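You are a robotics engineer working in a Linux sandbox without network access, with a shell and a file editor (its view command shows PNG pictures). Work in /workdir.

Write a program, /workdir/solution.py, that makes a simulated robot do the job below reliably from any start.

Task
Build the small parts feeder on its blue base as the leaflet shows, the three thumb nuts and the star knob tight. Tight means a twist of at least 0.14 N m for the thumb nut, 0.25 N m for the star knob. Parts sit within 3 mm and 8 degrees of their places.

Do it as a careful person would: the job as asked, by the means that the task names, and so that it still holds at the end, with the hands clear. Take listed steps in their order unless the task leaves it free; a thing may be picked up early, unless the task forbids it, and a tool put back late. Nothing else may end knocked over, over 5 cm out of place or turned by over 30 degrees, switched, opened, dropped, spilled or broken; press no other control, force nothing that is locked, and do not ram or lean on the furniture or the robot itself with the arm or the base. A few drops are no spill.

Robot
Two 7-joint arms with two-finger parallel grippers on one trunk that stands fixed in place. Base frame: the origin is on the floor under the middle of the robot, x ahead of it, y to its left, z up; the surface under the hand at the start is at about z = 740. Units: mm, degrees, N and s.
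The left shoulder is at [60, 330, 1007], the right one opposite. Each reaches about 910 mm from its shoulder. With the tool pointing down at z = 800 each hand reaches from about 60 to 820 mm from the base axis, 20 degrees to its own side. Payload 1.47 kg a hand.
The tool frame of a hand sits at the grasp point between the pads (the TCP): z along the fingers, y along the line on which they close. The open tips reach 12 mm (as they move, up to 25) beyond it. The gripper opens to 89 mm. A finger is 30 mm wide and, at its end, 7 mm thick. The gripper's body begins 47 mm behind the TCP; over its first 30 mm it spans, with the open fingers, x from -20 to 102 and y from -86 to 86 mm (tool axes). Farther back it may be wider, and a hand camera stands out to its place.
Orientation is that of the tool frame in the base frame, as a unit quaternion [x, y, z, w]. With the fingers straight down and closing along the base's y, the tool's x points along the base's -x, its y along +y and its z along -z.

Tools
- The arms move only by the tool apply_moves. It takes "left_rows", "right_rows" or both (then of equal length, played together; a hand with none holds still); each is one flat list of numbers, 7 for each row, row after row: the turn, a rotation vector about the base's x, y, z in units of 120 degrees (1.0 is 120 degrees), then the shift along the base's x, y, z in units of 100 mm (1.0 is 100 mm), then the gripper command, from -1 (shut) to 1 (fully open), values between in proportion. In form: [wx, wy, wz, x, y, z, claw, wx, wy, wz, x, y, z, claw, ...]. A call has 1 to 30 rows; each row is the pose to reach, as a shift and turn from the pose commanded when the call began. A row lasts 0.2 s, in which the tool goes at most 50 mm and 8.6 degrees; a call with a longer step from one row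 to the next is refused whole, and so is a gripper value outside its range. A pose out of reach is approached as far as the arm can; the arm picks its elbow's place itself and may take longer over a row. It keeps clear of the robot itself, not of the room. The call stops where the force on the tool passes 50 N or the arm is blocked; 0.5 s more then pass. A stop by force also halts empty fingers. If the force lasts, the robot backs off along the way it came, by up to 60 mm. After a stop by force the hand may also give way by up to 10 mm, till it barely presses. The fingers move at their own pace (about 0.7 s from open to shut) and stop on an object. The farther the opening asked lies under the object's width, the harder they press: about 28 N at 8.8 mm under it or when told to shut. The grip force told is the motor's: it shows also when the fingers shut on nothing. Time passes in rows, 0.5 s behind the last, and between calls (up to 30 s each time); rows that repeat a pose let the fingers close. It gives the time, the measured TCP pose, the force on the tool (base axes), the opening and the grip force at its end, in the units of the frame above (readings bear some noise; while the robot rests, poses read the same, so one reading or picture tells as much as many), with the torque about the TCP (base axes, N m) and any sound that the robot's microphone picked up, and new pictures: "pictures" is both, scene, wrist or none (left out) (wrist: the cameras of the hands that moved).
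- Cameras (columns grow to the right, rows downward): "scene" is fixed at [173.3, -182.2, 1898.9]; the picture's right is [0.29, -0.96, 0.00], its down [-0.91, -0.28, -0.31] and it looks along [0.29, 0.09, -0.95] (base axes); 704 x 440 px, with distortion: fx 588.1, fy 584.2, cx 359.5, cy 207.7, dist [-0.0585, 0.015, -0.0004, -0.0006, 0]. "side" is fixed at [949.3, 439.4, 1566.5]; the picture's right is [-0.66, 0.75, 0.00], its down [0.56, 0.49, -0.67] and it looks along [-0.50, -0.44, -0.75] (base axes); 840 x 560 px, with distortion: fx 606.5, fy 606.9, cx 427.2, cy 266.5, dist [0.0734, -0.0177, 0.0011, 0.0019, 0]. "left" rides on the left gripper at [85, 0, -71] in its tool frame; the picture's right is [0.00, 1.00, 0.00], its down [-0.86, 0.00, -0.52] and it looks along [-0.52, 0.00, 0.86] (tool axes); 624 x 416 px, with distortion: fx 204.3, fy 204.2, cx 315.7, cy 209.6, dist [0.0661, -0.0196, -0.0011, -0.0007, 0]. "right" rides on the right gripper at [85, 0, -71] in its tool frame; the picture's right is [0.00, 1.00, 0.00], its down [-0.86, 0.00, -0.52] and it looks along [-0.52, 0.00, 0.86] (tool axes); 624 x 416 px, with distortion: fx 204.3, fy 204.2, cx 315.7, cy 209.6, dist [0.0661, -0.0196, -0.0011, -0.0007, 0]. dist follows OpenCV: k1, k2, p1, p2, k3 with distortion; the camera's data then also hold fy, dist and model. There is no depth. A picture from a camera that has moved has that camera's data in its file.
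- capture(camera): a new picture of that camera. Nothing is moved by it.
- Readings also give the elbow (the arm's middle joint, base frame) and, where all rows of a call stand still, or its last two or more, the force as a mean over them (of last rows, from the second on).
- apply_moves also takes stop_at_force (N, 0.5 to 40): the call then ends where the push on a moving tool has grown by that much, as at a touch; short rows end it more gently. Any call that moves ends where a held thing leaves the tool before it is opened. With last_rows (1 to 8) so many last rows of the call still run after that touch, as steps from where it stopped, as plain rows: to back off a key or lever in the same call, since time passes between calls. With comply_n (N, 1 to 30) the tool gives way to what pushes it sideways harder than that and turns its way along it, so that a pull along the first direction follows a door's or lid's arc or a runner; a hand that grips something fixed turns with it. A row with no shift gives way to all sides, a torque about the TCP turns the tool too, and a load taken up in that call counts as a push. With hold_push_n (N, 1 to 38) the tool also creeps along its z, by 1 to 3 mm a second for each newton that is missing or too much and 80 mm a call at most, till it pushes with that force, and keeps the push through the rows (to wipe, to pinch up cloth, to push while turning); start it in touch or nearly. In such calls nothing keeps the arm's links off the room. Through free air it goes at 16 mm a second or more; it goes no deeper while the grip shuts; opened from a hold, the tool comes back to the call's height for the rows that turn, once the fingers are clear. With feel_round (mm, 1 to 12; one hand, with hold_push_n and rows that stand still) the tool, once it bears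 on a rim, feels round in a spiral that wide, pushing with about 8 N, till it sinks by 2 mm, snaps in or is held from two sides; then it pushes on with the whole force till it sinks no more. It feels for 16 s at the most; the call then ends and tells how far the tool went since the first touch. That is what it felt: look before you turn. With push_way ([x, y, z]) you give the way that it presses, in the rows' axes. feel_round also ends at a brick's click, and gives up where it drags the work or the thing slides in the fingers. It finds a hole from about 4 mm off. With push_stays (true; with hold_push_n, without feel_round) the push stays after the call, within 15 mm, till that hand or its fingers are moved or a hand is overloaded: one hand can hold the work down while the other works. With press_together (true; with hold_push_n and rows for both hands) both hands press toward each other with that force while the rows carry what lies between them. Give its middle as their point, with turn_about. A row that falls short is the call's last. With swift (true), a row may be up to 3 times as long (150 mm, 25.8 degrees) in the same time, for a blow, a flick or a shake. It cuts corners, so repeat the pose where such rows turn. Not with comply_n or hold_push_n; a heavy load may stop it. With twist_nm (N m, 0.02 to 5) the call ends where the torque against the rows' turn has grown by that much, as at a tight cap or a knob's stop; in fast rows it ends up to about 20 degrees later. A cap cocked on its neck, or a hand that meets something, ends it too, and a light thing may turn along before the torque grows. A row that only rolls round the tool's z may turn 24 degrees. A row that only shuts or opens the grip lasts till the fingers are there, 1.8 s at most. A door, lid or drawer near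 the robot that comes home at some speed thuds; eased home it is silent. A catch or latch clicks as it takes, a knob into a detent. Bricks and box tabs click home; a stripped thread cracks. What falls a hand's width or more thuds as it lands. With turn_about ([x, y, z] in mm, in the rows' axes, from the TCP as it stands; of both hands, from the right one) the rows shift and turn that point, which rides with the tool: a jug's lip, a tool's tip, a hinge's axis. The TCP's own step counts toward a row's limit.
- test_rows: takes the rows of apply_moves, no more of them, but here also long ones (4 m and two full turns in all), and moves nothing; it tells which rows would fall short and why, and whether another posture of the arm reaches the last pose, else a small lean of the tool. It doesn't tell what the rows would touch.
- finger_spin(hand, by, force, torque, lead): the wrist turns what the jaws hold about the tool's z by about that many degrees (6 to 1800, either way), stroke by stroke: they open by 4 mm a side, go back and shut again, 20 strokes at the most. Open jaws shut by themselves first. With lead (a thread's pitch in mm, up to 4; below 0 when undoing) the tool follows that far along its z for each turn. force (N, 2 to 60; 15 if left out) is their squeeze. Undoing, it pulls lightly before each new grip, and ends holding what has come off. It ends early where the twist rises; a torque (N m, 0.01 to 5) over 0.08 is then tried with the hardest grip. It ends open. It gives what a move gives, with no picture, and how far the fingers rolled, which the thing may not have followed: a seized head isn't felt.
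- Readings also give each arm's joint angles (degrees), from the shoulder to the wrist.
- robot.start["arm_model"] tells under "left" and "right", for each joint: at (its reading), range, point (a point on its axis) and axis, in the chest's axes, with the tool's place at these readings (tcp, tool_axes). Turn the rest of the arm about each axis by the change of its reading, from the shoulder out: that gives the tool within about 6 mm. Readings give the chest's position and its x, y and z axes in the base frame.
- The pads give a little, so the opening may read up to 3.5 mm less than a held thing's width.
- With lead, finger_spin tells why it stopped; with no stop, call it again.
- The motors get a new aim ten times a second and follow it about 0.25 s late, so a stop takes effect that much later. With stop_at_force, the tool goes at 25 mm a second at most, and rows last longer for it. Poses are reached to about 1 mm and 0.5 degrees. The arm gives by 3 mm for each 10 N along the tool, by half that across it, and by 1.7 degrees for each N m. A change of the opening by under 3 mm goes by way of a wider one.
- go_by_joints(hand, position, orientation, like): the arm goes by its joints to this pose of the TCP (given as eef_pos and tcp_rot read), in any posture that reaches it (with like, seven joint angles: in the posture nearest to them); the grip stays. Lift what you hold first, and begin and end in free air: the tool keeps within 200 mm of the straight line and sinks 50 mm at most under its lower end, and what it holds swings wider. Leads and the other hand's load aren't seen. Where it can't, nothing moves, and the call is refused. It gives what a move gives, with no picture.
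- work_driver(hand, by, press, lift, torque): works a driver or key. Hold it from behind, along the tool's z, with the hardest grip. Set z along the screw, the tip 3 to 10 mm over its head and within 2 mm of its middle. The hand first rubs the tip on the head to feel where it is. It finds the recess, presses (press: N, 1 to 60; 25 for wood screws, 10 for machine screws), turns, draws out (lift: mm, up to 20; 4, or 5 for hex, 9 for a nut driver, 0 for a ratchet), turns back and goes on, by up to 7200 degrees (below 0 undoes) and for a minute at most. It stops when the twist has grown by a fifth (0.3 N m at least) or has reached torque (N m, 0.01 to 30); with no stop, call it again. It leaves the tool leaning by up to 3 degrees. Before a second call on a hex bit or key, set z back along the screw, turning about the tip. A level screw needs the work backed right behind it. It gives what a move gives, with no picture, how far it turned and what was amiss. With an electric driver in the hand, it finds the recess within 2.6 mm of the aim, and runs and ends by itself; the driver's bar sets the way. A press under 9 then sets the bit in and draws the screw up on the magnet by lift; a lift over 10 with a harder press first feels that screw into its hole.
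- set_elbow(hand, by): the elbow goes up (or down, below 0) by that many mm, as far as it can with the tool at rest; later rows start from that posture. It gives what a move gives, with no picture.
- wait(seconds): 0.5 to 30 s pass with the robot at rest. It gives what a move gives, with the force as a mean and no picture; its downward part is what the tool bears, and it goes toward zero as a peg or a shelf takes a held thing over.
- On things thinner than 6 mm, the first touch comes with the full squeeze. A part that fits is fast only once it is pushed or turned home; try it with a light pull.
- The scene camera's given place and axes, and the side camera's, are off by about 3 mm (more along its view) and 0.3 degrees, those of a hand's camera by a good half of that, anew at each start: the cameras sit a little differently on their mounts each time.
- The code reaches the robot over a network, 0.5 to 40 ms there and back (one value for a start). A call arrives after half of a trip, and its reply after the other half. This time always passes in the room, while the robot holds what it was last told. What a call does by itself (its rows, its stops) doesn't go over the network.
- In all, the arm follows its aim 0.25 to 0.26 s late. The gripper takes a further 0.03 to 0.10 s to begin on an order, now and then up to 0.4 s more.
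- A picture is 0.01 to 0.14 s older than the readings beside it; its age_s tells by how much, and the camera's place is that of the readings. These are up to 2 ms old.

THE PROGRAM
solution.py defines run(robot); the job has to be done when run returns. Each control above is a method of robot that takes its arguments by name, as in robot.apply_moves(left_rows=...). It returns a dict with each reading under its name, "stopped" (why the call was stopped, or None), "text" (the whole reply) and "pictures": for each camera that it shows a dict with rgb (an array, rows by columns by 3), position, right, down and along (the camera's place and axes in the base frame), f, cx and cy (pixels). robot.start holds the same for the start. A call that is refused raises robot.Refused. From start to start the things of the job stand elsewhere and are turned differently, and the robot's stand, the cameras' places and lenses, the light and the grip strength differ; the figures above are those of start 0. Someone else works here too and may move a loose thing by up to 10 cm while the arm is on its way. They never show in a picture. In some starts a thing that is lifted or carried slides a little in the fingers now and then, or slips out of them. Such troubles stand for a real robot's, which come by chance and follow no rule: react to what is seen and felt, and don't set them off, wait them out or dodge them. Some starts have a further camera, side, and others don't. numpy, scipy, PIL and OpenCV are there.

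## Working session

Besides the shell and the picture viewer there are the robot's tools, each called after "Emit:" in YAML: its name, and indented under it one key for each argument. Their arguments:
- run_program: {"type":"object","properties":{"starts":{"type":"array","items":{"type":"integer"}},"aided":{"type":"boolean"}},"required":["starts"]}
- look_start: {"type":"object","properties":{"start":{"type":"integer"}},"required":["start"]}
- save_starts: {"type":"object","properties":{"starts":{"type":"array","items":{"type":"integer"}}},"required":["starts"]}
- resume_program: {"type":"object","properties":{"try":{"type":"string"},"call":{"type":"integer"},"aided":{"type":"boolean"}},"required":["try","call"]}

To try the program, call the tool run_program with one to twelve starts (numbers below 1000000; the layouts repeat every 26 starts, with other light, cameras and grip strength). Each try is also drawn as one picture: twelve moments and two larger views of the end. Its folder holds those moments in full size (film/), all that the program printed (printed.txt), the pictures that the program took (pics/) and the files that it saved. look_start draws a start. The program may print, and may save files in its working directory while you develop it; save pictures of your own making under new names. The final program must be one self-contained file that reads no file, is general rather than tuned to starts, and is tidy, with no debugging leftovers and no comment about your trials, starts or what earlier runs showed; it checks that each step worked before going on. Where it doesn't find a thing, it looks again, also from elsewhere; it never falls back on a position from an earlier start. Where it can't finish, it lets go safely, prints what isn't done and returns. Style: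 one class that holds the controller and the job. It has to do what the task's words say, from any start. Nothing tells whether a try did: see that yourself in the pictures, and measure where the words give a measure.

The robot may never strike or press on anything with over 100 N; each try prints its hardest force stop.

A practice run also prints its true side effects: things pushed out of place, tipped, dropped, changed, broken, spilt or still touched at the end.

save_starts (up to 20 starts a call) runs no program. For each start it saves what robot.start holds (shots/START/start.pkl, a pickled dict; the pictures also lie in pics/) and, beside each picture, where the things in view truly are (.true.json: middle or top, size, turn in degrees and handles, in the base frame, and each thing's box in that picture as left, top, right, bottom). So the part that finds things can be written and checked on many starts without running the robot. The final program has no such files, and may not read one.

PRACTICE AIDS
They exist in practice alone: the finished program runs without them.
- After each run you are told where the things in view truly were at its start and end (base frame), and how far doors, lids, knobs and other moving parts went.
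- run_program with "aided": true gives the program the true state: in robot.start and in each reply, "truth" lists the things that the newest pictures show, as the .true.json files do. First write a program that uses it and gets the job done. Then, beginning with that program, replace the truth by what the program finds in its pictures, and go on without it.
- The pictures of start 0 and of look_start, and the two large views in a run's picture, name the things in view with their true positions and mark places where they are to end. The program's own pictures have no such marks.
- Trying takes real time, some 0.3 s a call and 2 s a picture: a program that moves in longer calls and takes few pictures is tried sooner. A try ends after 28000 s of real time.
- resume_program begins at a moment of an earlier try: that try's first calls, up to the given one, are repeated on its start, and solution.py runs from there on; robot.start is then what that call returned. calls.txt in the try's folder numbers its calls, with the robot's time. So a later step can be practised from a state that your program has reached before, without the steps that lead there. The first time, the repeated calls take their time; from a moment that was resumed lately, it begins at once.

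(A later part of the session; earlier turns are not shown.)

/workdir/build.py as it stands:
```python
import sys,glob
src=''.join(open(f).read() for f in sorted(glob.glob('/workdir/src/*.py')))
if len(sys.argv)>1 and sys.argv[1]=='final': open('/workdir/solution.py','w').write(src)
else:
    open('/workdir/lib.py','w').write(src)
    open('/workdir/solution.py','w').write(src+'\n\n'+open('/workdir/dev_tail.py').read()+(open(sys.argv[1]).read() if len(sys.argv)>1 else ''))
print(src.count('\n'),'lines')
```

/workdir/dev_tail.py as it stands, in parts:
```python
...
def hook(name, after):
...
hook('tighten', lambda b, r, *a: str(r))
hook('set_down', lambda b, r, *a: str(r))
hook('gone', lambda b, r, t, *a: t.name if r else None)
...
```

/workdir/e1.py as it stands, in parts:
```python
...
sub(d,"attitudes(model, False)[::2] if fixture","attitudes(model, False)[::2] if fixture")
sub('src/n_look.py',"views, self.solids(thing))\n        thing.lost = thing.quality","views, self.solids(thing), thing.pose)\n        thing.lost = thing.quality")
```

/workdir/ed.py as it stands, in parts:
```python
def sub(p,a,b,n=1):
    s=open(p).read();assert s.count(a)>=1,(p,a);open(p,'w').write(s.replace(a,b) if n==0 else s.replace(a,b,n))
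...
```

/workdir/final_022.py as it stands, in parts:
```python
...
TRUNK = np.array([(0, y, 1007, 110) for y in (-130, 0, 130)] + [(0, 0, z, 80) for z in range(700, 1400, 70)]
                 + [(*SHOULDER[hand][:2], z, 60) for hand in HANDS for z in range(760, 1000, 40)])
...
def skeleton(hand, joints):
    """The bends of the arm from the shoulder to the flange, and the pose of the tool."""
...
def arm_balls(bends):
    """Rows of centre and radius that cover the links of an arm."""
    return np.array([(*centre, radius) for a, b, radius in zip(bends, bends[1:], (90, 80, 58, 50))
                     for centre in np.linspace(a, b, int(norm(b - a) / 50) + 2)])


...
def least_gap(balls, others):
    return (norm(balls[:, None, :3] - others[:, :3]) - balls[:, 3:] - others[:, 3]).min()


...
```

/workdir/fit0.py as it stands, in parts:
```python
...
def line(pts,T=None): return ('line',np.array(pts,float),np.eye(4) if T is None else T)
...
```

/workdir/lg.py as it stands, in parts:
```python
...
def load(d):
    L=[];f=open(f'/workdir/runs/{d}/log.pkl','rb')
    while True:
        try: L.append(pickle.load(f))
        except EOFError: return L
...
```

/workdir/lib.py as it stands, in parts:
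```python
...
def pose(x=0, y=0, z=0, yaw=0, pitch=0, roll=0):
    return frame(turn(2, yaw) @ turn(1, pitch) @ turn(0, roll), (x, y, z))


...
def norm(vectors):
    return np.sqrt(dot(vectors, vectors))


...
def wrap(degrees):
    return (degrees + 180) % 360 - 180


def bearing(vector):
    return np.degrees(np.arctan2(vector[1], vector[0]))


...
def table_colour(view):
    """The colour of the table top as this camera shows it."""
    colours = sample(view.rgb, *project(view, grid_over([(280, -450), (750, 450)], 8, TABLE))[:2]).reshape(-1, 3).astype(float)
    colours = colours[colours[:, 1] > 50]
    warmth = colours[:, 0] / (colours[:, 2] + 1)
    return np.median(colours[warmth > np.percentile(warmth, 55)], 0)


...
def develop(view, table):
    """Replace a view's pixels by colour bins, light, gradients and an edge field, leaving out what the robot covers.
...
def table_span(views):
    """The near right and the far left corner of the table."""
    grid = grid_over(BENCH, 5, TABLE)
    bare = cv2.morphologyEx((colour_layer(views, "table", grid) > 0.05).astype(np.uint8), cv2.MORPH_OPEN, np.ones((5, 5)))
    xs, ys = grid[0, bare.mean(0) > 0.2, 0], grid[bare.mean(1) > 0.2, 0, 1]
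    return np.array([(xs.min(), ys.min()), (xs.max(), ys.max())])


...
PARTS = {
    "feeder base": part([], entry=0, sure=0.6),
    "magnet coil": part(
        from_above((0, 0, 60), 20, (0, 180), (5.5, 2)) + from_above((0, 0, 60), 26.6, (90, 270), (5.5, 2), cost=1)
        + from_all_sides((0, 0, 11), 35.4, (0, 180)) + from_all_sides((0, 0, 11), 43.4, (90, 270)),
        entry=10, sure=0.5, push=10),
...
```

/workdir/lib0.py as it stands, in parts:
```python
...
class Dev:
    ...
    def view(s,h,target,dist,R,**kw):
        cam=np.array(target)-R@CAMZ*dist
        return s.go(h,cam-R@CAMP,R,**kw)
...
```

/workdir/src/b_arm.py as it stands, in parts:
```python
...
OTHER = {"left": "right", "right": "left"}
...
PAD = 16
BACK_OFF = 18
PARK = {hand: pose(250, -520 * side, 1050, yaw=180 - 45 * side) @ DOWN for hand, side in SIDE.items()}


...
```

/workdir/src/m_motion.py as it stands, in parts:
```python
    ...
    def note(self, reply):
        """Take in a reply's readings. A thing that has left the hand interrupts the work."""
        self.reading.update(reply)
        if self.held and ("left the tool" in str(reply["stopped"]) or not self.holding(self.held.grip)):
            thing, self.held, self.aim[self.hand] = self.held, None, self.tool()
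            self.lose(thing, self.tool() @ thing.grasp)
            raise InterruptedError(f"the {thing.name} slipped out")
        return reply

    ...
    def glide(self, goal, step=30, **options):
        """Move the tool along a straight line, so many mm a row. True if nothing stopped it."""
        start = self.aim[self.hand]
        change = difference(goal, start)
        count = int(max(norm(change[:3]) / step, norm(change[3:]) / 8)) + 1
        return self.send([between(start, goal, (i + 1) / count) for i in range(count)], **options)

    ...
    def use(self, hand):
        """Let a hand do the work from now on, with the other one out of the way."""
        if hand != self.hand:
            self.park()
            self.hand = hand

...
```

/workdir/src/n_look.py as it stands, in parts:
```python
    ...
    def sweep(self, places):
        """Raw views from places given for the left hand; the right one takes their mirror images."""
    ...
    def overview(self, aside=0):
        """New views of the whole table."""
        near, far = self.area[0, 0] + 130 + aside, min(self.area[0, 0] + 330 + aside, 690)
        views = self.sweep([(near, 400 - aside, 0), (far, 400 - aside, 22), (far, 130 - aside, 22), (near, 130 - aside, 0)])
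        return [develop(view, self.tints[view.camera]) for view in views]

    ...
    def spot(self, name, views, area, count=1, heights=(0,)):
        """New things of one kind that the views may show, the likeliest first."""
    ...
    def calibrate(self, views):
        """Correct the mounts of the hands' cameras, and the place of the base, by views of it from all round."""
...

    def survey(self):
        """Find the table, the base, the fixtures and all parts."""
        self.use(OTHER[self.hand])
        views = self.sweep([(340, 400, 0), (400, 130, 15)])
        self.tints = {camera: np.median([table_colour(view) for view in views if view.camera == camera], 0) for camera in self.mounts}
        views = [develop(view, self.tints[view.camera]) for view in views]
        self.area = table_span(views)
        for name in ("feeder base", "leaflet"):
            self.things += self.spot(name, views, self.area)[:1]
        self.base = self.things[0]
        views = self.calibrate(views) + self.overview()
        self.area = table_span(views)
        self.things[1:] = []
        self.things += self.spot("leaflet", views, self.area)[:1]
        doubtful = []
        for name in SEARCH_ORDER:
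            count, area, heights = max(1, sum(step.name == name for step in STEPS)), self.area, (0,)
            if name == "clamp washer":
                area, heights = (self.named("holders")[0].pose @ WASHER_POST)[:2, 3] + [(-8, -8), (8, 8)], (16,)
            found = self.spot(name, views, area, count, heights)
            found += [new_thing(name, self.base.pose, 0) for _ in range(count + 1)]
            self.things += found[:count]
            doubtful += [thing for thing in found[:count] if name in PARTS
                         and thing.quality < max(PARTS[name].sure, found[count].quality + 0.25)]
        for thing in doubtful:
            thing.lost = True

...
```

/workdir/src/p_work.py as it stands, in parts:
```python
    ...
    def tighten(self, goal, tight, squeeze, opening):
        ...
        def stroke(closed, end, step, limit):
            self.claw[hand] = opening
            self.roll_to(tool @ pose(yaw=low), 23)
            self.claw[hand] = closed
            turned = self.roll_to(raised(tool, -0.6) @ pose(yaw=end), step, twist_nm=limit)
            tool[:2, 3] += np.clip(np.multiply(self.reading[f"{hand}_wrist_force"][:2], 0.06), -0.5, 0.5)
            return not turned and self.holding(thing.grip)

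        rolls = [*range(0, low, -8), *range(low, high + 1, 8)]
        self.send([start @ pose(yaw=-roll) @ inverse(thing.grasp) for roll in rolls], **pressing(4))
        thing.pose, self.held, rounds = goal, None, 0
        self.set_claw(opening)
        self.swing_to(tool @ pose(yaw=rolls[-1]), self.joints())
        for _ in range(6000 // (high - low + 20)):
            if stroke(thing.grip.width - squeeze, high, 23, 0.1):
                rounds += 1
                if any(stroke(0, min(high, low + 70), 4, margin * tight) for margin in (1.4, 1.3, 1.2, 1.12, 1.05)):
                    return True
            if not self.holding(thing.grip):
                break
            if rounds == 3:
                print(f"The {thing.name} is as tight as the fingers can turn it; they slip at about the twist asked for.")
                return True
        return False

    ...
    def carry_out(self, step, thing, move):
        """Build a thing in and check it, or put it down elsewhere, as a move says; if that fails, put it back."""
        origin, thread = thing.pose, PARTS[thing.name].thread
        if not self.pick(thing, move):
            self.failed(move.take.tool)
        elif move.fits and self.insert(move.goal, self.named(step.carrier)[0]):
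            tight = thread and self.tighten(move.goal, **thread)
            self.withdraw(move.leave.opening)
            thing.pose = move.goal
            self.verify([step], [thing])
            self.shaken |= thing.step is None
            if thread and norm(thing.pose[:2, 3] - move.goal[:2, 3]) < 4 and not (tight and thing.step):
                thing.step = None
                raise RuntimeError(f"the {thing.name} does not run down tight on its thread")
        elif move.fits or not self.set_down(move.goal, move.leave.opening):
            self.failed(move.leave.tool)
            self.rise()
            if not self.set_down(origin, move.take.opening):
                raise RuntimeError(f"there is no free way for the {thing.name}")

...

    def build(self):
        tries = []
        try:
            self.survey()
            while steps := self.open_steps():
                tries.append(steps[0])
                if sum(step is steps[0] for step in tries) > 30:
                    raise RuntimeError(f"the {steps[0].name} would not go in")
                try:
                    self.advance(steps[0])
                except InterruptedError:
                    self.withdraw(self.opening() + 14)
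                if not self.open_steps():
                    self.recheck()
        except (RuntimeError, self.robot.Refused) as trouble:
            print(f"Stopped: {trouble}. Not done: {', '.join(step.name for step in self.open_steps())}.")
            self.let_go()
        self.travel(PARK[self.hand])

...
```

```bash
cd /workdir && ls -d runs/01[67]*; for d in runs/01[67]*; do echo $d; cut -c1-110 $d/trace.txt | head -60; done
```

```text
runs/016_start22
runs/017_start22
runs/016_start22
  572.5 #1 j 61.7 yaw -219.62362377100334
  575.9 #5    apply_ hold_push_n=20 [616.0, -86.1, 881.0] F [-6.4, -3.6, 19.4] o 13.3    
  578.0 #6    apply_ hold_push_n=20 twist_nm=0.26 [620.2, -91.5, 881.2] F [0.1, -7.2, 20.9] o 13.7 T0.17 g1.9 
  581.4 #6 RESULT 13 20 0.26 slipped [614.0, -87.0, 848.0] y97.0 base[([557.0, -80.0], -90.0)]
  584.5 #10    apply_ hold_push_n=20 [615.3, -86.0, 880.8] F [-5.4, -3.3, 19.9] o 13.8    
  586.6 #11    apply_ hold_push_n=20 twist_nm=0.22 [618.4, -89.4, 881.2] F [-1.4, -6.4, 20.9] o 13.8 T0.11 g1.
  590.0 #11 RESULT 13 20 0.22 slipped [614.0, -86.0, 848.0] y102.0 base[([557.0, -80.0], -90.0)]
  593.0 #15    apply_ hold_push_n=20 [614.8, -86.3, 880.8] F [-4.9, -4.9, 20.1] o 14.5    
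  595.1 #16    apply_ hold_push_n=20 twist_nm=0.19 [618.2, -88.1, 881.3] F [-1.0, 0.1, 1.7] o 12.9 T0.0 g0.3 j
  597.5 #16 RESULT 13 20 0.19 stopped [614.0, -86.0, 848.0] y102.0 base[([557.0, -80.0], -90.0)]
  600.3 #20    apply_ hold_push_n=30 [615.8, -85.8, 880.7] F [-6.3, -7.0, 30.0] o 14.4    
  602.5 #21    apply_ hold_push_n=30 twist_nm=0.26 [618.3, -87.1, 881.1] F [-3.0, -1.3, 4.0] o 13.2 T-0.01 g1.
  605.5 #21 RESULT 13 30 0.26 stopped [614.0, -86.0, 848.0] y100.0 base[([557.0, -80.0], -90.0)]
  608.7 #25    apply_ hold_push_n=30 [616.6, -85.8, 880.9] F [-6.6, -6.4, 30.8] o 17.0    
  610.9 #26    apply_ hold_push_n=30 twist_nm=0.26 [618.7, -86.0, 881.3] F [-0.7, 0.2, 3.1] o 15.5 T0.0 g0.8 j
  612.8 #26 RESULT 15.5 30 0.26 stopped [614.0, -86.0, 848.0] y99.0 base[([557.0, -80.0], -90.0)]
  616.4 #30    apply_ hold_push_n=38 [616.3, -86.0, 880.6] F [-9.3, -8.4, 38.4] o 15.2    
  618.5 #31    apply_ hold_push_n=38 twist_nm=0.26 [619.0, -86.7, 881.3] F [-1.4, 0.4, 3.0] o 12.9 T0.0 g0.7 j
  621.3 #31 RESULT 13 38 0.26 stopped [614.0, -86.0, 848.0] y99.0 base[([557.0, -80.0], -90.0)]
  622.0 #32 END
runs/017_start22
  573.3 #2 open j 61.7 nut 97.0 T 0.0 F [0.4, -0.1, -0.5]
  574.4 #3 shut j 61.7 nut 97.0 T -0.03 F [-0.2, 0.0, -0.1]
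  576.0 #4 at -3 j 59.0 nut 100.0 T 0.0 F [0.1, 0.5, 1.5]
  577.5 #5 at -6 j 56.0 nut 103.0 T -0.06 F [0.2, 1.2, -0.2]
  579.0 #6 at -10 j 52.5 nut 106.0 T 0.0 F [0.3, -0.3, 0.7]
  580.8 #7 at -15 j 47.9 nut 111.0 T 0.01 F [0.3, -0.6, -0.5]
  582.9 #8 at -25 j 38.3 nut 122.0 T -0.05 F [-1.3, 1.7, 0.4]
  585.7 #9 at -40 j 24.1 nut 137.0 T 0.01 F [0.4, -0.3, -0.8]
  587.8 #10 at -30 j 33.4 nut 127.0 T -0.04 F [-0.8, 0.6, 0.3]
  589.5 #11 at -24 j 39.3 nut 121.0 T -0.02 F [0.0, 0.2, 0.0]
  591.1 #12 at -20 j 42.9 nut 117.0 T 0.01 F [0.7, 0.0, 0.0]
  592.6 #13 at -16 j 46.7 nut 113.0 T 0.01 F [1.7, 1.3, -0.7]
  594.2 #14 at -12 j 50.4 nut 109.0 T 0.03 F [0.1, 0.0, 0.8]
  595.7 #15 at -9 j 53.1 nut 106.0 T 0.03 F [-1.5, -0.4, 2.8]
  597.3 #16 at -6 j 56.0 nut 103.0 T 0.03 F [-1.6, 0.3, 2.7]
  598.8 #17 at -3 j 58.7 nut 100.0 T 0.05 F [0.1, 0.2, -0.3]
  600.4 #18 at 0 j 61.8 nut 97.0 T 0.01 F [0.2, 0.6, -0.4]
  601.9 #19 at 3 j 64.3 nut 95.0 T 0.04 F [-0.2, 0.0, 2.0]
  603.4 #20 at 6 j 67.1 nut 94.0 T 0.05 F [-0.2, 0.4, 0.2]
  605.0 #21 at 9 j 70.0 nut 93.0 T 0.09 F [-0.4, 0.2, 1.5]
  606.5 #22 at 12 j 73.0 nut 93.0 T 0.07 F [0.9, -2.0, 0.2]
  608.1 #23 at 15 j 75.9 nut 93.0 T 0.06 F [-2.4, -2.2, 1.2]
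  609.8 #24 at 20 j 80.6 nut 92.0 T 0.05 F [-1.2, -0.8, 3.0]
  615.4 #25 wait j 80.7 nut 92.0 T 0.03 F [0.1, -0.5, 3.5]
  620.9 #26 wait j 80.7 nut 92.0 T -0.01 F [0.7, -1.0, 2.0]
  620.9 #26 t: 620.9
left_eef_pos: [249.8, 519.9, 1050.0]
left_tcp_rot: [0.924, 0.383, 0.001, 0.0]
left_wrist_force: [-0.4, -1.4, 0.2]
left_mean force: [-0.01, -0.07, 0.05]
left_ft_torque: [-0.02, -0.02, 0.0]
left_opening: 89.0
left_grip_force: 0.1
left_joint angles: [-44.5, -42.0, -0.4, 138.7, -0.2, 83.2, 0.3]
left_elbow: [-51.7, 216.6, 1261.2]
right_eef_pos: [613.9, -86.5, 872.2]
right_tcp_rot: [0.867, -0.498, 0.0, 0.002]
right_wrist_force: [0.7, -1.0, 2.0]
right_mean force: [-0.24, -0.6, 2.64]
right_ft_torque: [0.0, 0.04, -0.01]
right_opening: 19.3
right_grip_force: 21.1
right_joint angles: [29.8, 31.4, -7.7, 90.0, 4.6, 59.0, 80.7]
right_elbow: [234.2, -240.9, 1229.2]
chest position: [-0.2, 0.1, 1006.9]
chest axes: [[1.0, 0.0, 0.0001], [0.0, 1.0, 0.0], [-0.0001, 0.0, 1.0]]
  627.0 #27 at 45 j 104.0 nut 91.0 T 0.08 F [-0.1, -0.3, -0.7]
  633.2 #28 at 70 j 127.1 nut 86.0 T 0.05 F [-2.4, -3.2, 3.9]
  639.4 #29 at 95 j 150.3 nut 85.0 T 0.08 F [-2.9, 0.5, 1.4]
  640.3 #30 open j 150.2 nut 85.0 T 0.01 F [-0.3, 0.0, -0.5]
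  645.8 #31 wait j 150.2 nut 85.0 T -0.03 F [0.3, 0.2, 0.4]
  646.8 #32 shut j 150.2 nut 85.0 T -0.01 F [-1.2, 0.1, -0.1]
  648.1 #33 at 93 j 148.8 nut 86.0 T -0.04 F [0.2, 0.7, -0.1]
  649.5 #34 at 91 j 147.0 nut 87.0 T -0.04 F [0.3, 0.5, -0.3]
  650.8 #35 at 89 j 145.1 nut 87.0 T -0.05 F [-0.4, 2.6, 0.0]
  652.1 #36 at 87 j 143.1 nut 87.0 T -0.09 F [-1.1, 0.4, 0.7]
  653.5 #37 at 85 j 141.3 nut 87.0 T -0.04 F [1.0, 0.7, -0.1]
  655.0 #38 at 82 j 138.3 nut 88.0 T -0.02 F [-0.3, 0.1, -0.6]
  656.6 #39 at 79 j 135.8 nut 88.0 T -0.04 F [-0.5, 0.5, -0.3]
  658.1 #40 at 75 j 132.1 nut 89.0 T 0.02 F [0.6, -2.6, 0.7]
```

```bash
cd /workdir && for d in runs/019* runs/020* runs/021*; do echo "$d lose=$(grep -c ' lose ' $d/trace.txt) $(grep -E 'twist_nm=0.3' $d/trace.txt | sed -E 's/apply_ //; s/\[[^]]*\] F \[[^]]*\] //; s/base.*\]//; s/the torque grew by the amount asked//' | tr '\n' ' ' | tr -s ' ')"; done; cat lg.py
```

```text
runs/019_start52 lose=3  1454.3 #1049 twist_nm=0.35 o 38.0 T-0.25 g23.9 j135.0 [536.0, -10.0, 848.0] y26.0 stopped 9 : 
runs/019_start54 lose=5  1877.5 #1398 twist_nm=0.35 o 38.3 T-0.19 g27.9 j111.1 [460.0, -80.0, 908.0] y-27.0 stopped 11 : 
runs/019_start55 lose=1  1152.2 #844 twist_nm=0.35 o 38.2 T-0.19 g21.9 j32.4 [576.0, -23.0, 848.0] y-13.0 stopped 11 : 
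runs/019_start61 lose=0  1157.8 #816 twist_nm=0.35 o 42.1 T-0.18 g27.8 j141.0 [437.0, -116.0, 848.0] y-147.0 stopped 8 : 
runs/019_start62 lose=1  1337.5 #910 twist_nm=0.35 o 38.4 T-0.17 g23.3 j109.2 [442.0, -124.0, 848.0] y161.0 stopped 15 : 
runs/019_start69 lose=0  1272.2 #825 twist_nm=0.35 o 38.4 T-0.18 g19.9 j-53.1 [433.0, -133.0, 848.0] y50.0 stopped 12 : 
runs/019_start71 lose=0  1279.9 #846 twist_nm=0.35 o 38.4 T-0.19 g28.2 j-86.8 [719.0, -115.0, 848.0] y100.0 stopped 11 : stops so far: 1 
runs/019_start74 lose=0  1315.6 #920 twist_nm=0.35 o 38.4 T-0.04 g22.4 j44.3 [539.0, -30.0, 848.0] y62.0 stopped 11 : 
runs/020_start57 lose=0  1239.1 #813 twist_nm=0.35 o 38.4 T-0.19 g27.9 j49.4 [479.0, -61.0, 848.0] y41.0 stopped 11 : 
runs/020_start58 lose=0  1115.9 #736 twist_nm=0.35 o 38.0 T-0.17 g23.7 j124.5 [557.0, -136.0, 848.0] y-22.0 stopped 10 : 
runs/020_start60 lose=0  1250.8 #757 twist_nm=0.35 o 38.0 T-0.17 g24.7 j47.2 [472.0, -23.0, 848.0] y-123.0 stopped 12 : 
runs/020_start63 lose=0  1230.3 #797 twist_nm=0.35 o 38.3 T-0.21 g21.5 j-6.6 [427.0, -123.0, 848.0] y139.0 stopped 12 : 
runs/020_start67 lose=0 
runs/020_start70 lose=1  1234.8 #822 twist_nm=0.35 o 41.7 T-0.17 g28.3 j140.8 [514.0, -87.0, 848.0] y-31.0 stopped 8 : 
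runs/020_start72 lose=0  1302.4 #848 twist_nm=0.35 o 37.8 T-0.19 g23.2 j-53.8 [483.0, -49.0, 848.0] y106.0 stopped 13 : 
runs/020_start77 lose=5  1807.1 #1273 twist_nm=0.35 o 39.9 T-0.07 g27.7 j38.6 [554.0, -88.0, 908.0] y-32.0 stopped 9 : 
runs/021_start53 lose=0  1262.5 #846 twist_nm=0.35 o 42.0 T-0.16 g23.0 j-35.5 [506.0, -212.0, 848.0] y-116.0 stopped 8 : 
runs/021_start56 lose=0  1456.4 #898 twist_nm=0.35 o 38.0 T-0.2 g22.0 j118.5 [439.0, -80.0, 848.0] y154.0 stopped 13 : 
runs/021_start59 lose=0  1443.6 #1011 twist_nm=0.35 o 42.0 T-0.19 g27.6 j134.7 [506.0, -27.0, 908.0] y94.0 stopped 8 : 
runs/021_start64 lose=2  1538.2 #1026 twist_nm=0.35 o 38.0 T-0.17 g27.4 j-9.8 [439.0, -30.0, 848.0] y129.0 stopped 12 : 
runs/021_start65 lose=0  1346.3 #843 twist_nm=0.35 o 38.4 T-0.1 g23.3 j72.9 [583.0, 47.0, 848.0] y176.0 stopped 12 : 
runs/021_start86 lose=1  1243.6 #809 twist_nm=0.35 o 37.8 T-0.15 g27.5 j-11.3 [547.0, -80.0, 848.0] y-172.0 stopped 12 : 
runs/021_start93 lose=0  1259.8 #839 twist_nm=0.35 o 38.3 T-0.15 g27.1 j-3.4 [427.0, -173.0, 848.0] y-41.0 stopped 11 : 
runs/021_start96 lose=0  1379.7 #913 twist_nm=0.35 o 38.0 T-0.18 g27.0 j44.5 [439.0, -30.0, 848.0] y-150.0 stopped 12 : 
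from lib import *
import pickle,sys,os,time
np.set_printoptions(suppress=True,precision=2,linewidth=200)
def brief(T): return f"[{T[0,3]:.1f} {T[1,3]:.1f} {T[2,3]:.1f} y{bearing(T[:,0]):.1f} t{lean(T):.1f}]"
def load(d):
    L=[];f=open(f'/workdir/runs/{d}/log.pkl','rb')
    while True:
        try: L.append(pickle.load(f))
        except EOFError: return L
def rgb(e): return cv2.imdecode(e['pic']['png'],1)
class R:
    Refused=KeyError
def builder(e,mounts=None):
    st=e['state'];r=R();r.start=dict(st['reading'],pictures={c:0 for c in st['mounts']})
    b=FeederBuilder(r)
    for k,v in st.items():
        if k not in('things','held','reading'): setattr(b,k,v)
    if mounts: b.mounts=mounts
    b.things=[Record(**t,model=SHAPES[t['name']]) for t in st['things']]
    for t in b.things:
        if getattr(t,'step',None) is not None: t.step=STEPS[t.step]
    b.base=b.things[0] if b.things else None;b.held=None if st['held'] is None else b.things[st['held']]
    return b
def view(e,mounts=None,tints=None):
    b=builder(e,mounts);cam=e['k']['camera']
    b.robot.capture=lambda camera:dict(pictures={camera:dict(e['pic'],rgb=rgb(e))})
    v=b.picture(cam);raw=v.rgb
    v=develop(v,(tints or b.tints)[cam]);v.raw=raw;return v
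def caps(L,a=0,b=10**9): return [i for i,e in enumerate(L) if e['n']=='capture' and a<=i<b]
def draw(v,items,centre=None,half=70,size=400,blockers=()):
    H,W=v.free.shape
    if centre is None: x0,y0,k=0,0,size/H;out=cv2.resize(v.raw,None,fx=k,fy=k,interpolation=cv2.INTER_CUBIC)
    else:
        c,r,d=project(v,np.array([centre],float));h=half*v.focal/d[0];x0,y0,k=c[0]-h,r[0]-h,size/2/h
        out=cv2.warpAffine(v.raw,np.array([[k,0,-k*(x0-.5)-.5],[0,k,-k*(y0-.5)-.5]]),(size,size),flags=cv2.INTER_CUBIC)
    for (m,P),col in zip(items,[(255,0,0),(0,255,0),(255,0,255),(0,255,255),(255,255,0)]*9):
        E=seen_edges(m,apply(inverse(P),v.pose[:3,3]),blockers,P)
        c,r,_=project(v,apply(P,E[:,:3]))
        for x,y in zip(c,r): cv2.circle(out,(int(((x-x0+.5)*k-.5)*16),int(((y-y0+.5)*k-.5)*16)),14,col,-1,cv2.LINE_AA,4)
    return out
def sheet(ims,name,cols=3,labels=None):
    ims=[i.copy() for i in ims]
    for i,l in zip(ims,labels or []): cv2.putText(i,str(l),(4,16),0,.55,(255,255,0),1,cv2.LINE_AA)
    h=max(i.shape[0] for i in ims);w=max(i.shape[1] for i in ims)
    ims=[np.pad(i,((0,h-i.shape[0]),(0,w-i.shape[1]),(0,0))) for i in ims]
    while len(ims)%cols: ims.append(ims[0]*0)
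    cv2.imwrite(f'/workdir/v/{name}.png',np.vstack([np.hstack(ims[i:i+cols]) for i in range(0,len(ims),cols)])[...,::-1])
```

```bash
cd /workdir && export OMP_NUM_THREADS=1 && cat > k1.py <<'E'
from lg import *
for run in sys.argv[1:]:
    L=load(run)
    for i in [i for i,e in enumerate(L) if e['k'].get('twist_nm',0)>float(os.environ.get('TH',0.3)) and e['r']['stopped']]:
      print(run)
      for j in range(i-4,i+3):
        e=L[j];r=e['r'];h='left' if 'left_rows' in e['k'] else 'right'
        rows=np.reshape(e['k'][h+'_rows'],(-1,7))
        x=min(r['truth'],key=lambda x:norm(np.array(r[h+'_eef_pos'])-x['centre'])+99*(x['name'].split()[-1] not in('nut','knob')))
        yaw=bearing(Rotation.from_quat(r[h+'_tcp_rot']).as_matrix()[:,0])
        print(' ',j,r['t'],e['k'].get('twist_nm'),len(rows),'cmd',round(rows[-1,2]*120,1),'tool',round(yaw,1),x['name'],x['yaw'],'T',r[h+'_ft_torque'][2],'o',r[h+'_opening'],(r['stopped'] or '')[:200])
    del L
E
python3 k1.py 019_start54 020_start77 021_start59
```

```text
019_start54
  1393 1870.7 0.1 9 cmd -150.0 tool -50.3 star knob 68.0 T -0.01 o 41.6 
  1394 1873.2 None 9 cmd 150.0 tool 99.8 star knob 68.0 T 0.02 o 49.4 
  1395 1875.2 0.1 9 cmd -150.0 tool 29.5 star knob -1.0 T -0.08 o 38.3 stopped in row 7 (left hand): the torque grew by the amount asked; the commanded pose is now the measured one
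  1396 1877.5 None 6 cmd 70.1 tool 99.8 star knob -1.0 T -0.02 o 49.4 
  1397 1882.3 0.35 20 cmd -70.0 tool 64.5 star knob -27.0 T -0.19 o 38.3 stopped in row 11 (left hand): the torque grew by the amount asked; the commanded pose is now the measured one
  1398 1883.2 None 1 cmd 0.0 tool 65.0 star knob -27.0 T -0.02 o 51.8 
  1399 1884.4 None 3 cmd 0.0 tool 65.0 star knob -27.0 T -0.03 o 51.8 
020_start77
  1268 1800.4 0.1 9 cmd -150.0 tool -135.5 star knob 72.0 T 0.06 o 38.6 
  1269 1802.9 None 9 cmd 150.0 tool 14.9 star knob 72.0 T 0.04 o 49.1 
  1270 1805.2 0.1 9 cmd -150.0 tool -63.8 star knob -6.0 T -0.05 o 41.7 stopped in row 7 (right hand): the torque grew by the amount asked; the commanded pose is now the measured one
  1271 1807.1 None 6 cmd 78.5 tool 14.9 star knob -6.0 T 0.0 o 49.7 
  1272 1811.4 0.35 20 cmd -70.0 tool -10.7 star knob -32.0 T -0.07 o 39.9 stopped in row 9 (right hand): the torque grew by the amount asked; the commanded pose is now the measured one
  1273 1812.4 None 1 cmd 0.0 tool -10.7 star knob -32.0 T -0.03 o 51.5 
  1274 1813.5 None 3 cmd 0.0 tool -10.7 star knob -32.0 T 0.01 o 51.5 
021_start59
  1006 1436.8 0.1 9 cmd -150.0 tool -29.8 star knob -171.0 T 0.05 o 40.0 
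  1007 1439.7 None 9 cmd 150.0 tool 120.5 star knob -171.0 T 0.0 o 49.4 
  1008 1441.7 0.1 9 cmd -150.0 tool 49.4 star knob 118.0 T -0.05 o 41.6 stopped in row 7 (left hand): the torque grew by the amount asked; the commanded pose is now the measured one
  1009 1443.6 None 6 cmd 71.0 tool 120.9 star knob 118.0 T 0.0 o 49.2 
  1010 1447.7 0.35 20 cmd -70.0 tool 96.3 star knob 94.0 T -0.19 o 42.0 stopped in row 8 (left hand): the torque grew by the amount asked; the commanded pose is now the measured one
  1011 1448.6 None 1 cmd 0.0 tool 96.9 star knob 94.0 T -0.01 o 51.6 
  1012 1449.7 None 3 cmd 0.0 tool 96.9 star knob 94.0 T -0.03 o 51.6 
```

```bash
cd /workdir && export OMP_NUM_THREADS=1 && cat > k2.py <<'E'
from lg import *
for run in sys.argv[1:]:
    L=load(run);print(run);line=[]
    def st(j):
        e=L[j];r=e['r'];h='left' if 'left_rows' in e['k'] else 'right'
        x=min(r['truth'],key=lambda x:norm(np.array(r[h+'_eef_pos'])-x['centre'])+99*(x['name'].split()[-1] not in('nut','knob')))
        return bearing(Rotation.from_quat(r[h+'_tcp_rot']).as_matrix()[:,0]),x['yaw'],r[h+'_ft_torque'][2],r[h+'_opening']
    for i,e in enumerate(L):
        tw=e['k'].get('twist_nm')
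        if tw:
            a,b=st(i-1),st(i)
            if b[3]<25: line.append(f"{tw:.3f}{'*' if e['r']['stopped'] else ''}:{wrap(a[0]-b[0]):.0f}/{wrap(a[1]-b[1]):.0f}({b[2]})")
        elif e['n']=='capture' and line:
            k=next(n for n,s in enumerate(line) if '*' in s);print('  ',' '.join(line[k-1:k+8]));line=[]
    del L
E
python3 k2.py 019_start54 019_start61 019_start69 020_start57 021_start93 021_start64 020_start60
```

```text
019_start54
   0.100:120/120(0.01) 0.100*:16/12(-0.08) 0.196*:12/11(-0.07)
   0.100:120/120(0.04) 0.100*:16/9(-0.03) 0.196*:13/13(-0.09)
   0.100:120/120(0.01) 0.100*:18/18(-0.1) 0.196*:25/6(-0.08)
019_start61
   0.100:130/130(0.01) 0.100*:99/94(-0.07) 0.196*:45/11(-0.04)
   0.100:120/121(0.01) 0.100*:13/11(-0.07) 0.196*:29/12(-0.08)
   0.100:120/120(0.05) 0.100*:17/10(0.03) 0.196*:38/14(-0.06)
019_start69
   0.100:130/130(0.01) 0.100*:105/87(-0.01) 0.196:70/17(0.09) 0.182:70/2(0.05) 0.168:70/2(0.13) 0.157:70/1(0.12) 0.147*:33/0(-0.04)
   0.100:110/110(0.0) 0.100*:95/96(-0.03) 0.196:70/3(0.05) 0.182:70/2(0.07) 0.168:70/1(0.09) 0.157:70/2(0.11) 0.147*:5/0(-0.05)
   0.100:121/120(0.0) 0.100*:12/11(-0.02) 0.196:70/9(0.09) 0.182:70/2(0.15) 0.168:70/2(0.07) 0.157:70/2(0.12) 0.147*:18/0(-0.11)
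020_start57
   0.100:120/120(-0.02) 0.100*:18/21(-0.11) 0.196:70/4(0.1) 0.182*:58/1(-0.1)
   0.100:120/120(0.03) 0.100*:13/10(-0.08) 0.196:70/11(0.07) 0.182*:45/2(-0.05)
   0.100:120/120(0.0) 0.100*:22/13(-0.04) 0.196:70/14(0.09) 0.182*:54/1(-0.06)
021_start93
   0.100:90/90(-0.01) 0.100*:18/11(-0.07) 0.196:70/15(0.08) 0.182*:2/-1(0.03)
   0.100:120/119(-0.02) 0.100*:17/22(-0.05) 0.196*:21/1(-0.08)
   0.100:120/120(0.01) 0.100*:15/19(-0.05) 0.196*:22/3(-0.08)
021_start64
   0.100:80/80(0.09) 0.100*:14/14(-0.03) 0.196:70/8(0.08) 0.182:70/2(0.05) 0.168*:17/0(-0.03)
   0.100:120/120(0.01) 0.100*:14/8(-0.07) 0.196:70/12(0.07) 0.182:70/2(0.06) 0.168:70/1(0.05) 0.157*:3/0(-0.04)
   0.100:130/130(-0.03) 0.100*:97/99(-0.04) 0.196:70/4(0.08) 0.182:70/2(0.1) 0.168:70/2(0.11) 0.157*:9/0(-0.05)
020_start60
   0.100:130/129(-0.03) 0.100*:101/99(-0.04) 0.196:70/4(0.07) 0.182:70/2(0.12) 0.168:70/2(0.13) 0.157:70/1(0.13) 0.147:70/1(0.1) 0.100*:6/-1(-0.06) 0.196:70/2(0.08)
   0.100:120/120(0.04) 0.100*:17/19(-0.05) 0.196:70/2(0.14) 0.182:70/1(0.13) 0.168:70/1(0.09) 0.157:70/2(0.12) 0.147*:29/0(-0.04)
   0.100:120/120(0.0) 0.100*:15/7(0.0) 0.196:70/11(0.1) 0.182:70/2(0.09) 0.168:70/2(0.07) 0.157:70/2(0.08) 0.147*:10/0(-0.03)
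```

```bash
cd /workdir && export OMP_NUM_THREADS=1; grep -h "spot feeder base" runs/0[12]*/trace.txt | grep -o -E "q-?[0-9.]+" | paste -sd' ' | cut -c1-1200; cat > k3.py <<'E'
from lg import *
import glob
for d in sorted(glob.glob('runs/019*')+glob.glob('runs/02[01]*')):
    L=load(d[5:]);g=[]
    for i,e in enumerate(L):
        if e['n']=='capture': continue
        h=e['k'].get('hand') or ('left' if 'left_rows' in e['k'] else 'right')
        bends,tool=skeleton(h,np.array(e['r'][h+'_joint angles']))
        g.append((round(least_gap(arm_balls(bends)[4:],TRUNK[:13]),1),i,e['n'][:2],h,tool[:3,3].round()))
    g.sort(key=lambda x:x[0]);print(d[5:],g[0],sum(x[0]<15 for x in g),'go min',min(x[0] for x in g if x[2]=='go'));del L
E
python3 k3.py
```

```text
q1.47 q0.26 q1.55 q0.16 q1.50 q1.59 q0.35 q0.84 q0.01 q1.60 q1.36 q0.39 q1.11 q1.55 q1.38 q1.37 q0.33 q1.42 q1.61 q1.35 q1.26 q0.16 q1.53 q0.27 q1.38 q1.53 q1.40 q1.27 q1.62 q1.34 q0.20 q1.52 q0.25 q1.54 q0.33 q1.62 q1.49 q0.92 q0.24 q0.23 q0.03 q1.42 q1.31 q0.37 q1.43 q1.36 q0.30 q1.39 q1.42 q0.36 q1.40 q1.48 q0.62 q1.51 q0.03 q0.95 q1.39 q1.50 q0.21 q1.59 q1.25 q1.53 q1.48 q1.57 q1.11 q1.47 q1.58 q1.59 q1.46 q1.55 q1.47 q0.22 q1.53 q0.32 q1.47 q1.56 q1.35 q0.34 q1.38 q0.42 q1.39 q1.52 q0.35 q1.61 q1.61 q1.48 q1.34 q0.25
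019_start52 (np.float64(-34.8), 958, 'go', 'left', array([ 257., -326.,  882.])) 66 go min -34.8
019_start54 (np.float64(-168.3), 773, 'go', 'right', array([ 279., -346.,  881.])) 203 go min -168.3
019_start55 (np.float64(-146.0), 881, 'ap', 'right', array([436., -66., 937.])) 41 go min -138.8
019_start61 (np.float64(-40.4), 253, 'ap', 'right', array([327., 310., 778.])) 55 go min -36.8
019_start62 (np.float64(-149.8), 477, 'ap', 'right', array([ 297., -358.,  882.])) 113 go min -149.3
019_start69 (np.float64(-153.5), 499, 'go', 'right', array([ 308., -345.,  882.])) 85 go min -153.5
019_start71 (np.float64(-8.5), 247, 'go', 'right', array([455., 246., 880.])) 26 go min -8.5
019_start74 (np.float64(-22.1), 305, 'go', 'left', array([ 381., -279.,  881.])) 36 go min -22.1
020_start57 (np.float64(-164.2), 230, 'go', 'right', array([ 304., -334.,  882.])) 67 go min -164.2
020_start58 (np.float64(-34.6), 653, 'ap', 'left', array([ 341., -304.,  777.])) 59 go min -30.1
020_start60 (np.float64(-31.7), 231, 'go', 'right', array([349., 303., 868.])) 42 go min -31.7
020_start63 (np.float64(-136.3), 689, 'ap', 'right', array([461., -81., 896.])) 95 go min -126.4
020_start67 (np.float64(-69.9), 547, 'ap', 'right', array([ 539., -229.,  883.])) 44 go min -69.8
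020_start70 (np.float64(-167.0), 328, 'go', 'left', array([321., 278., 867.])) 67 go min -167.0
020_start72 (np.float64(-166.8), 397, 'go', 'right', array([ 306., -316.,  881.])) 73 go min -166.8
020_start77 (np.float64(-23.1), 365, 'go', 'right', array([422., 269., 868.])) 44 go min -23.1
021_start53 (np.float64(-166.5), 268, 'go', 'right', array([ 290., -304.,  882.])) 48 go min -166.5
021_start56 (np.float64(-154.1), 435, 'go', 'right', array([ 324., -323.,  882.])) 92 go min -154.1
021_start59 (np.float64(-13.5), 827, 'go', 'left', array([ 313., -280.,  881.])) 33 go min -13.5
021_start64 (np.float64(-143.8), 566, 'go', 'right', array([ 329., -336.,  867.])) 64 go min -143.8
021_start65 (np.float64(-115.7), 870, 'ap', 'left', array([470.,  97., 958.])) 53 go min -111.1
021_start86 (np.float64(-168.6), 535, 'ap', 'left', array([456.,  83., 779.])) 78 go min -167.2
021_start93 (np.float64(-167.0), 1044, 'go', 'right', array([ 309., -281.,  881.])) 88 go min -167.0
021_start96 (np.float64(-130.2), 879, 'ap', 'right', array([459., -79., 940.])) 92 go min -126.8
```

```bash
cd /workdir && cp -r src src_old8 && cat ed.py && python3 - <<'E'
from ed import *
sub('src/n_look.py','''    def survey(self):
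        """Find the table, the base, the fixtures and all parts."""
        self.use(OTHER[self.hand])
        views = self.sweep([(340, 400, 0), (400, 130, 15)])
        self.tints = {camera: np.median([table_colour(view) for view in views if view.camera == camera], 0) for camera in self.mounts}
        views = [develop(view, self.tints[view.camera]) for view in views]
        self.area = table_span(views)
        for name in ("feeder base", "leaflet"):
            self.things += self.spot(name, views, self.area)[:1]
        self.base = self.things[0]
        views = self.calibrate(views) + self.overview()
''','''    def find_base(self):
        """Look over the table, again from other places if need be, until the base is seen. Gives the views."""
        for aside in (0, 70, -70):
            views = self.sweep([(340, 400 - aside, 0), (400, 130 - aside, 15)])
            for camera in self.mounts:
                self.tints[camera] = np.median([table_colour(view) for view in views if view.camera == camera], 0)
            views = [develop(view, self.tints[view.camera]) for view in views]
            self.area = table_span(views)
            for base in self.spot("feeder base", views, self.area):
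                if base.quality > PARTS[base.name].sure:
                    self.base, self.things = base, [base]
                    return views
        raise RuntimeError("the feeder base is not to be found")

    def survey(self):
        """Find the table, the base, the fixtures and all parts. A doubtful part is marked for a closer look."""
        self.use(OTHER[self.hand])
        views = self.find_base()
        self.things += self.spot("leaflet", views, self.area)[:1]
        views = self.calibrate(views) + self.overview()
''')
sub('src/p_work.py','''                if any(stroke(0, min(high, low + 70), 4, margin * tight) for margin in (1.4, 1.3, 1.2, 1.12, 1.05)):
                    return True
''','''                for margin in (1.4, 1.3, 1.2, 1.12, 1.05):
                    if stroke(0, min(high, low + 70), 4, margin * tight):
                        self.glide(self.aim[hand] @ pose(yaw=REBOUND))
                        print(f"The {thing.name} is tight at {margin * tight:.3f} N m.")
                        return True
''')
sub('src/b_arm.py','BACK_OFF = 18\n','BACK_OFF = 18\nREBOUND = 5  # the wrist rolls back by so much after a stop at a twist\n')
sub('src/p_work.py','''                except InterruptedError:
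                    self.withdraw''','''                except InterruptedError as slip:
                    print(slip)
                    self.withdraw''')
sub('src/m_motion.py','f"the {thing.name} slipped out"','f"The {thing.name} slipped out of the fingers."')
sub('src/p_work.py','''    def build(self):
        tries = []''','''    def build(self):
        """Work through the leaflet. Whatever ends the work early, nothing is left in the hand."""
        tries = []''')
sub('src/p_work.py','except (RuntimeError, self.robot.Refused) as trouble:','except Exception as trouble:')
sub('src/p_work.py','''            self.shaken |= thing.step is None
''','''            if thing.step is None:
                print(f"The {thing.name} does not sit in its place.")
                self.shaken = True
''')
sub('dev_tail.py',"hook('set_down'","hook('let_go', lambda b, r, *a: traceback.format_exc())\nhook('set_down'")
E
python3 build.py final; awk 'length>120{print FILENAME":"FNR": "$0}' src/*.py
```

```text
def sub(p,a,b,n=1):
    s=open(p).read();assert s.count(a)>=1,(p,a);open(p,'w').write(s.replace(a,b) if n==0 else s.replace(a,b,n))
def between(p,a,b,new):
    s=open(p).read();i=s.index(a);j=s.index(b,i) if b else len(s);open(p,'w').write(s[:i]+new+s[j:])
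2129 lines
src/a_geometry.py:171:             near, first, last = ((a * t + 2 * b) * t + c for t in (np.minimum(np.maximum(-b / a, enter), leave), enter, leave))
src/a_geometry.py:268:     return unhidden(model, edges[np.abs(dot(way, edges[:, 7:10])) <= np.abs(dot(way, edges[:, 10:]))], eye, blockers, place)
src/a_geometry.py:333:         [ring(0, 27.1, (0, 9.3), "white"), ring(5.3, 27.1, (9.3, 18), "white", top=14.6)], step=3, period=0, mark="white",
src/a_geometry.py:338:         + [ring(0, 6.8, (17.3, 29.3), "black", pose(yaw=a) @ pose(x=14)) for a in range(0, 360, 60)], period=60, mark="black"),
src/a_geometry.py:344:          ring(0, 1.5, (0, 8.5), "copper", pose(23, -0.4, 28.1, yaw=-75, pitch=137))], [rectangle(5.2, 5.2, 0)], mark="blue"),
src/b_arm.py:30:     """The boxes of the hand in its tool frame: pairs for the fingers, then the body, the wrist, the camera and a plug."""
src/b_arm.py:46:     points = points[(y < opening / 2 + 20) & (x < 26) & (z < 35) | (y < 95) & (x < 114) & (z < -10) & ((x < 32) | (z < -47))]
src/b_arm.py:92:         plane = unit(across) * cosine[:, None] + np.cross(way, unit(across)) * (branch * np.sqrt(1 - cosine ** 2))[:, None]
src/c_camera.py:52:     tables = cv2.initUndistortRectifyMap(lens, np.array(picture.get("dist", [0] * 5), float), None, lens, rgb.shape[1::-1], cv2.CV_32F)
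src/c_camera.py:64:     colours = sample(view.rgb, *project(view, grid_over([(280, -450), (750, 450)], 8, TABLE))[:2]).reshape(-1, 3).astype(float)
src/c_camera.py:86:             for feature, fine, low, high, count in zip((green, red - green, blue - green), FINE_COLOUR, *COLOUR_SPAN, BINS)]
src/c_camera.py:95:     view.dx, view.dy, field = ((part * STORED).astype(np.int16) for part in (dx, dy, cv2.merge([cosine * gain, sine * gain])))
src/c_camera.py:105:         field = cv2.GaussianBlur(view.fields[0].astype(np.float32), (0, 0), sigma)[::shrink, ::shrink] * (1 + sigma ** 2) ** 0.5
src/c_camera.py:118:     dx, dy = (sample(image, *probes, cv2.INTER_CUBIC if reach < 2 else cv2.INTER_LINEAR) for image in (view.dx, view.dy))
src/c_camera.py:122:     fine = offsets[1:-1] + (offsets[1] - offsets[0]) * peak * (right - left) / (2 * np.maximum(2 * middle - left - right, 1e-9))
src/d_search.py:95:         inside = np.flatnonzero((np.minimum(columns, rows) > -margin) & (np.maximum(columns - width, rows - height) < margin) & (depth > 40))
src/d_search.py:100:             total[chosen] += evidence(model, view, poses[chosen], samples[side, ..., :count], materials[side, :count], sizes[side], blur)[0]
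src/d_search.py:181:     bare = cv2.morphologyEx((colour_layer(views, "table", grid) > 0.05).astype(np.uint8), cv2.MORPH_OPEN, np.ones((5, 5)))
src/d_search.py:230:         seeds = distinct(model, poses, rate(model, poses, views, step * 0.4, 40 if fixture else 16), 40 + 4 * count, 2 * step)
src/d_search.py:248:         match = edge_match(view, *in_picture(view, poses, samples), scale * model.radius ** 0.5 / 8) + hole_match(model, view, poses)
src/d_search.py:271:     leeway = (8, 8, 0.3 if model.period is None else 8, 0.3, 0.3, 0.01 if model.period == 0 and abs(rotation[2, 2]) > 0.99 else 15)
src/d_search.py:292:     """What speaks against a pose by itself: it floats, is sunk into its ground or into another thing, or leans where it could rest."""
src/d_search.py:326:     seeds, scores = climb(model, seeds, views, step * np.array(blurs), (1, 1, small or tumbled, tumbled, tumbled, 1), TABLE - 1)
src/d_search.py:331:             places += [polish(model, best_along(model, place, views, slides, 1)[0], views, others, False) for place in places[-2:]]
src/d_search.py:334:         places += [polish(model, place @ flip, views, others, tumbled) for place in places[:2] if tumbled or len(model.rests) > 1]
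src/e_job.py:13:     return Record(pose=tool, point=np.array(point, float), width=width, yaw=yaw, fits=fits, cost=cost + (shift / 10) ** 2)
src/e_job.py:45:     return (from_above((0, 0, 28), 18, (0,), (8, 4.5), (4.5, 8)) + from_above((0, 0, 28), 18, (180,), (8, 4.5), (-4.5, -8))
src/e_job.py:46:             + from_all_sides((0, 0, 24), 18, (0, 180)) + from_all_sides(((reach - 9) / 2, 0, height), reach + 9, (90, 270), cost=1)
src/e_job.py:65:         from_above((7.2, 0, 63), 22, (0, 180), (9, 5), (0, -6, 6)) + from_above((7.2, 0, 63), 20, (90, 270), (6,), cost=1)
src/e_job.py:77:     "feeder bowl": part(by_the_rim(80, 29, 4, (*range(60, 160, 20), 207, 270, 335), (15, 11, 7, 1)), entry=4.5, sure=0.9),
src/e_job.py:85:         from_above((0, 0, 23), 37.8, range(0, 360, 60), (8,), pitches=(0,)) + from_all_sides((0, 0, 23), 37.8, range(0, 360, 60)),
src/e_job.py:175:     return best if best and best.cost <= cost else Record(**{**vars(pickup), "cost": cost}, leave=leave, goal=goal, fits=fits)
src/m_motion.py:60:         """Let the fingers open or shut, then roll the tool to a pose, so many degrees a row. True if nothing stopped it."""
src/m_motion.py:100:         return [thing for thing in self.things if not thing.lost and not any(thing is other for other in (self.held, *but))]
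src/m_motion.py:104:         return cKDTree(np.vstack([np.zeros((1, 3))] + [apply(thing.pose, thing.model.cloud) for thing in self.others(*but)]))
src/m_motion.py:146:             half, third, thirds = (above(between(here, goal, share), top + lift, back) for share in (1 / 2, 1 / 3, 2 / 3))
src/m_motion.py:163:         """Go to a pose through free air, if need be from a little higher and farther out. True if the hand got there."""
src/n_look.py:31:                     if joints is not None and self.room(joints, self.load_balls(), self.cloud()) > 25 and self.travel(place):
src/n_look.py:41:         views = self.sweep([(near, 400 - aside, 0), (far, 400 - aside, 22), (far, 130 - aside, 22), (near, 130 - aside, 0)])
src/n_look.py:47:         balls, cloud, blockers, views = np.vstack([hand_balls(OPEN), self.load_balls()]), self.cloud(), self.solids(thing), []
src/n_look.py:48:         places, costs = map(np.array, zip(*vantages(self.hand, point, max(105 + thing.model.radius, FLOOR + 105 - point[2]))))
src/n_look.py:52:             guesses = costs + norm(places[:, :3, 3] - here[:3, 3]) / 300 + angle_between(places[:, :3, 0], here[:3, 0]) / 70
src/n_look.py:59:                     options.append((guesses[index] + 5 * covered + strain(joints) / 3 + np.abs(joints - self.joints()).max() / 120, index))
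src/n_look.py:73:                 if all(norm(apply(place, model.centre) - apply(other.pose, model.centre)) > 0.6 * model.radius for other in things):
src/n_look.py:91:                     if joints is not None and self.room(joints, self.load_balls(), self.cloud()) > 5 and self.travel(place):
src/n_look.py:98:         self.base.pose = refine(model, start, close, (4, 3, 2, 1.5, 1, 0.7, 0.7), (20, 20, 0.1, 0.2, 0.2, 20), mounts=self.mounts)
src/n_look.py:145:         """How well views agree with a thing's pose, and how much of it they show past the other things and more solids."""
src/n_look.py:169:         model, views = thing.model, self.look_at(thing, 2 + (thing.lost or lean(thing.pose) > 9 or thing.name == "thumb nut"))
src/n_look.py:170:         place, thing.quality = find_at(model, apply(thing.pose, anchor_of(model)), views, self.solids(thing), thing.pose)
src/o_plan.py:23:         passed = np.vstack([points + way for way in (0, back / 2, back, back - 25 * tool[2, :3], back - 60 * tool[2, :3])])
src/o_plan.py:31:         return Record(cost=min(options)[0], opening=min(options)[1], joints=joints, tool=tool, failed=failed) if options else None
src/o_plan.py:38:             if take and min(finger_room(take.opening, np.vstack([own, own + (0, 0, BACK_OFF)])), finger_room(grip.width + 7, own)) > 0.5:
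src/o_plan.py:56:                         leave.cost += 300 / (10 + np.ptp(free_roll(move.hand, leave.joints, tool, thread["opening"], cloud)))
src/o_plan.py:61:         """Bare places on the table for a hand to put a thing, in reach of the hand nearest to the base; and their costs."""
src/o_plan.py:62:         grid = grid_over(self.area + np.outer((1, -1), (1, 1)) * (35 + thing.model.radius / 2), 10, TABLE).reshape(-1, 3)
src/o_plan.py:102:             return any(move.cost < 12 for _, grip, _ in self.releases(there, False) for move in self.pickups(there, grip, cloud))
src/o_plan.py:113:                             best = cheaper(best, move, self.effort(move.hand, goal @ grip.pose, grip, cloud), goal, False, cost + toll)
src/p_work.py:77:                            for slide in np.arange(-3, 20, 1.5) for pitch in tilts for roll in (tilts if by_rim else [0])])
src/p_work.py:83:         places = [fit(seed, 1.5, 0.3) for seed in [start, *distinct(model, trials, rate(model, trials, [view], 1), 5, 3)]]
src/p_work.py:155:         the hardest grip draw it tight; while the fingers slip, less margin is asked of each. True if it came to a stop."""
src/p_work.py:185:                 print(f"The {thing.name} is as tight as the fingers can turn it; they slip at about the twist asked for.")
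src/p_work.py:236:                        key=lambda thing: (not self.on_feeder(thing), lean(thing.pose) > 9, norm(thing.pose[:3, 3] - seat[:3, 3])))
```

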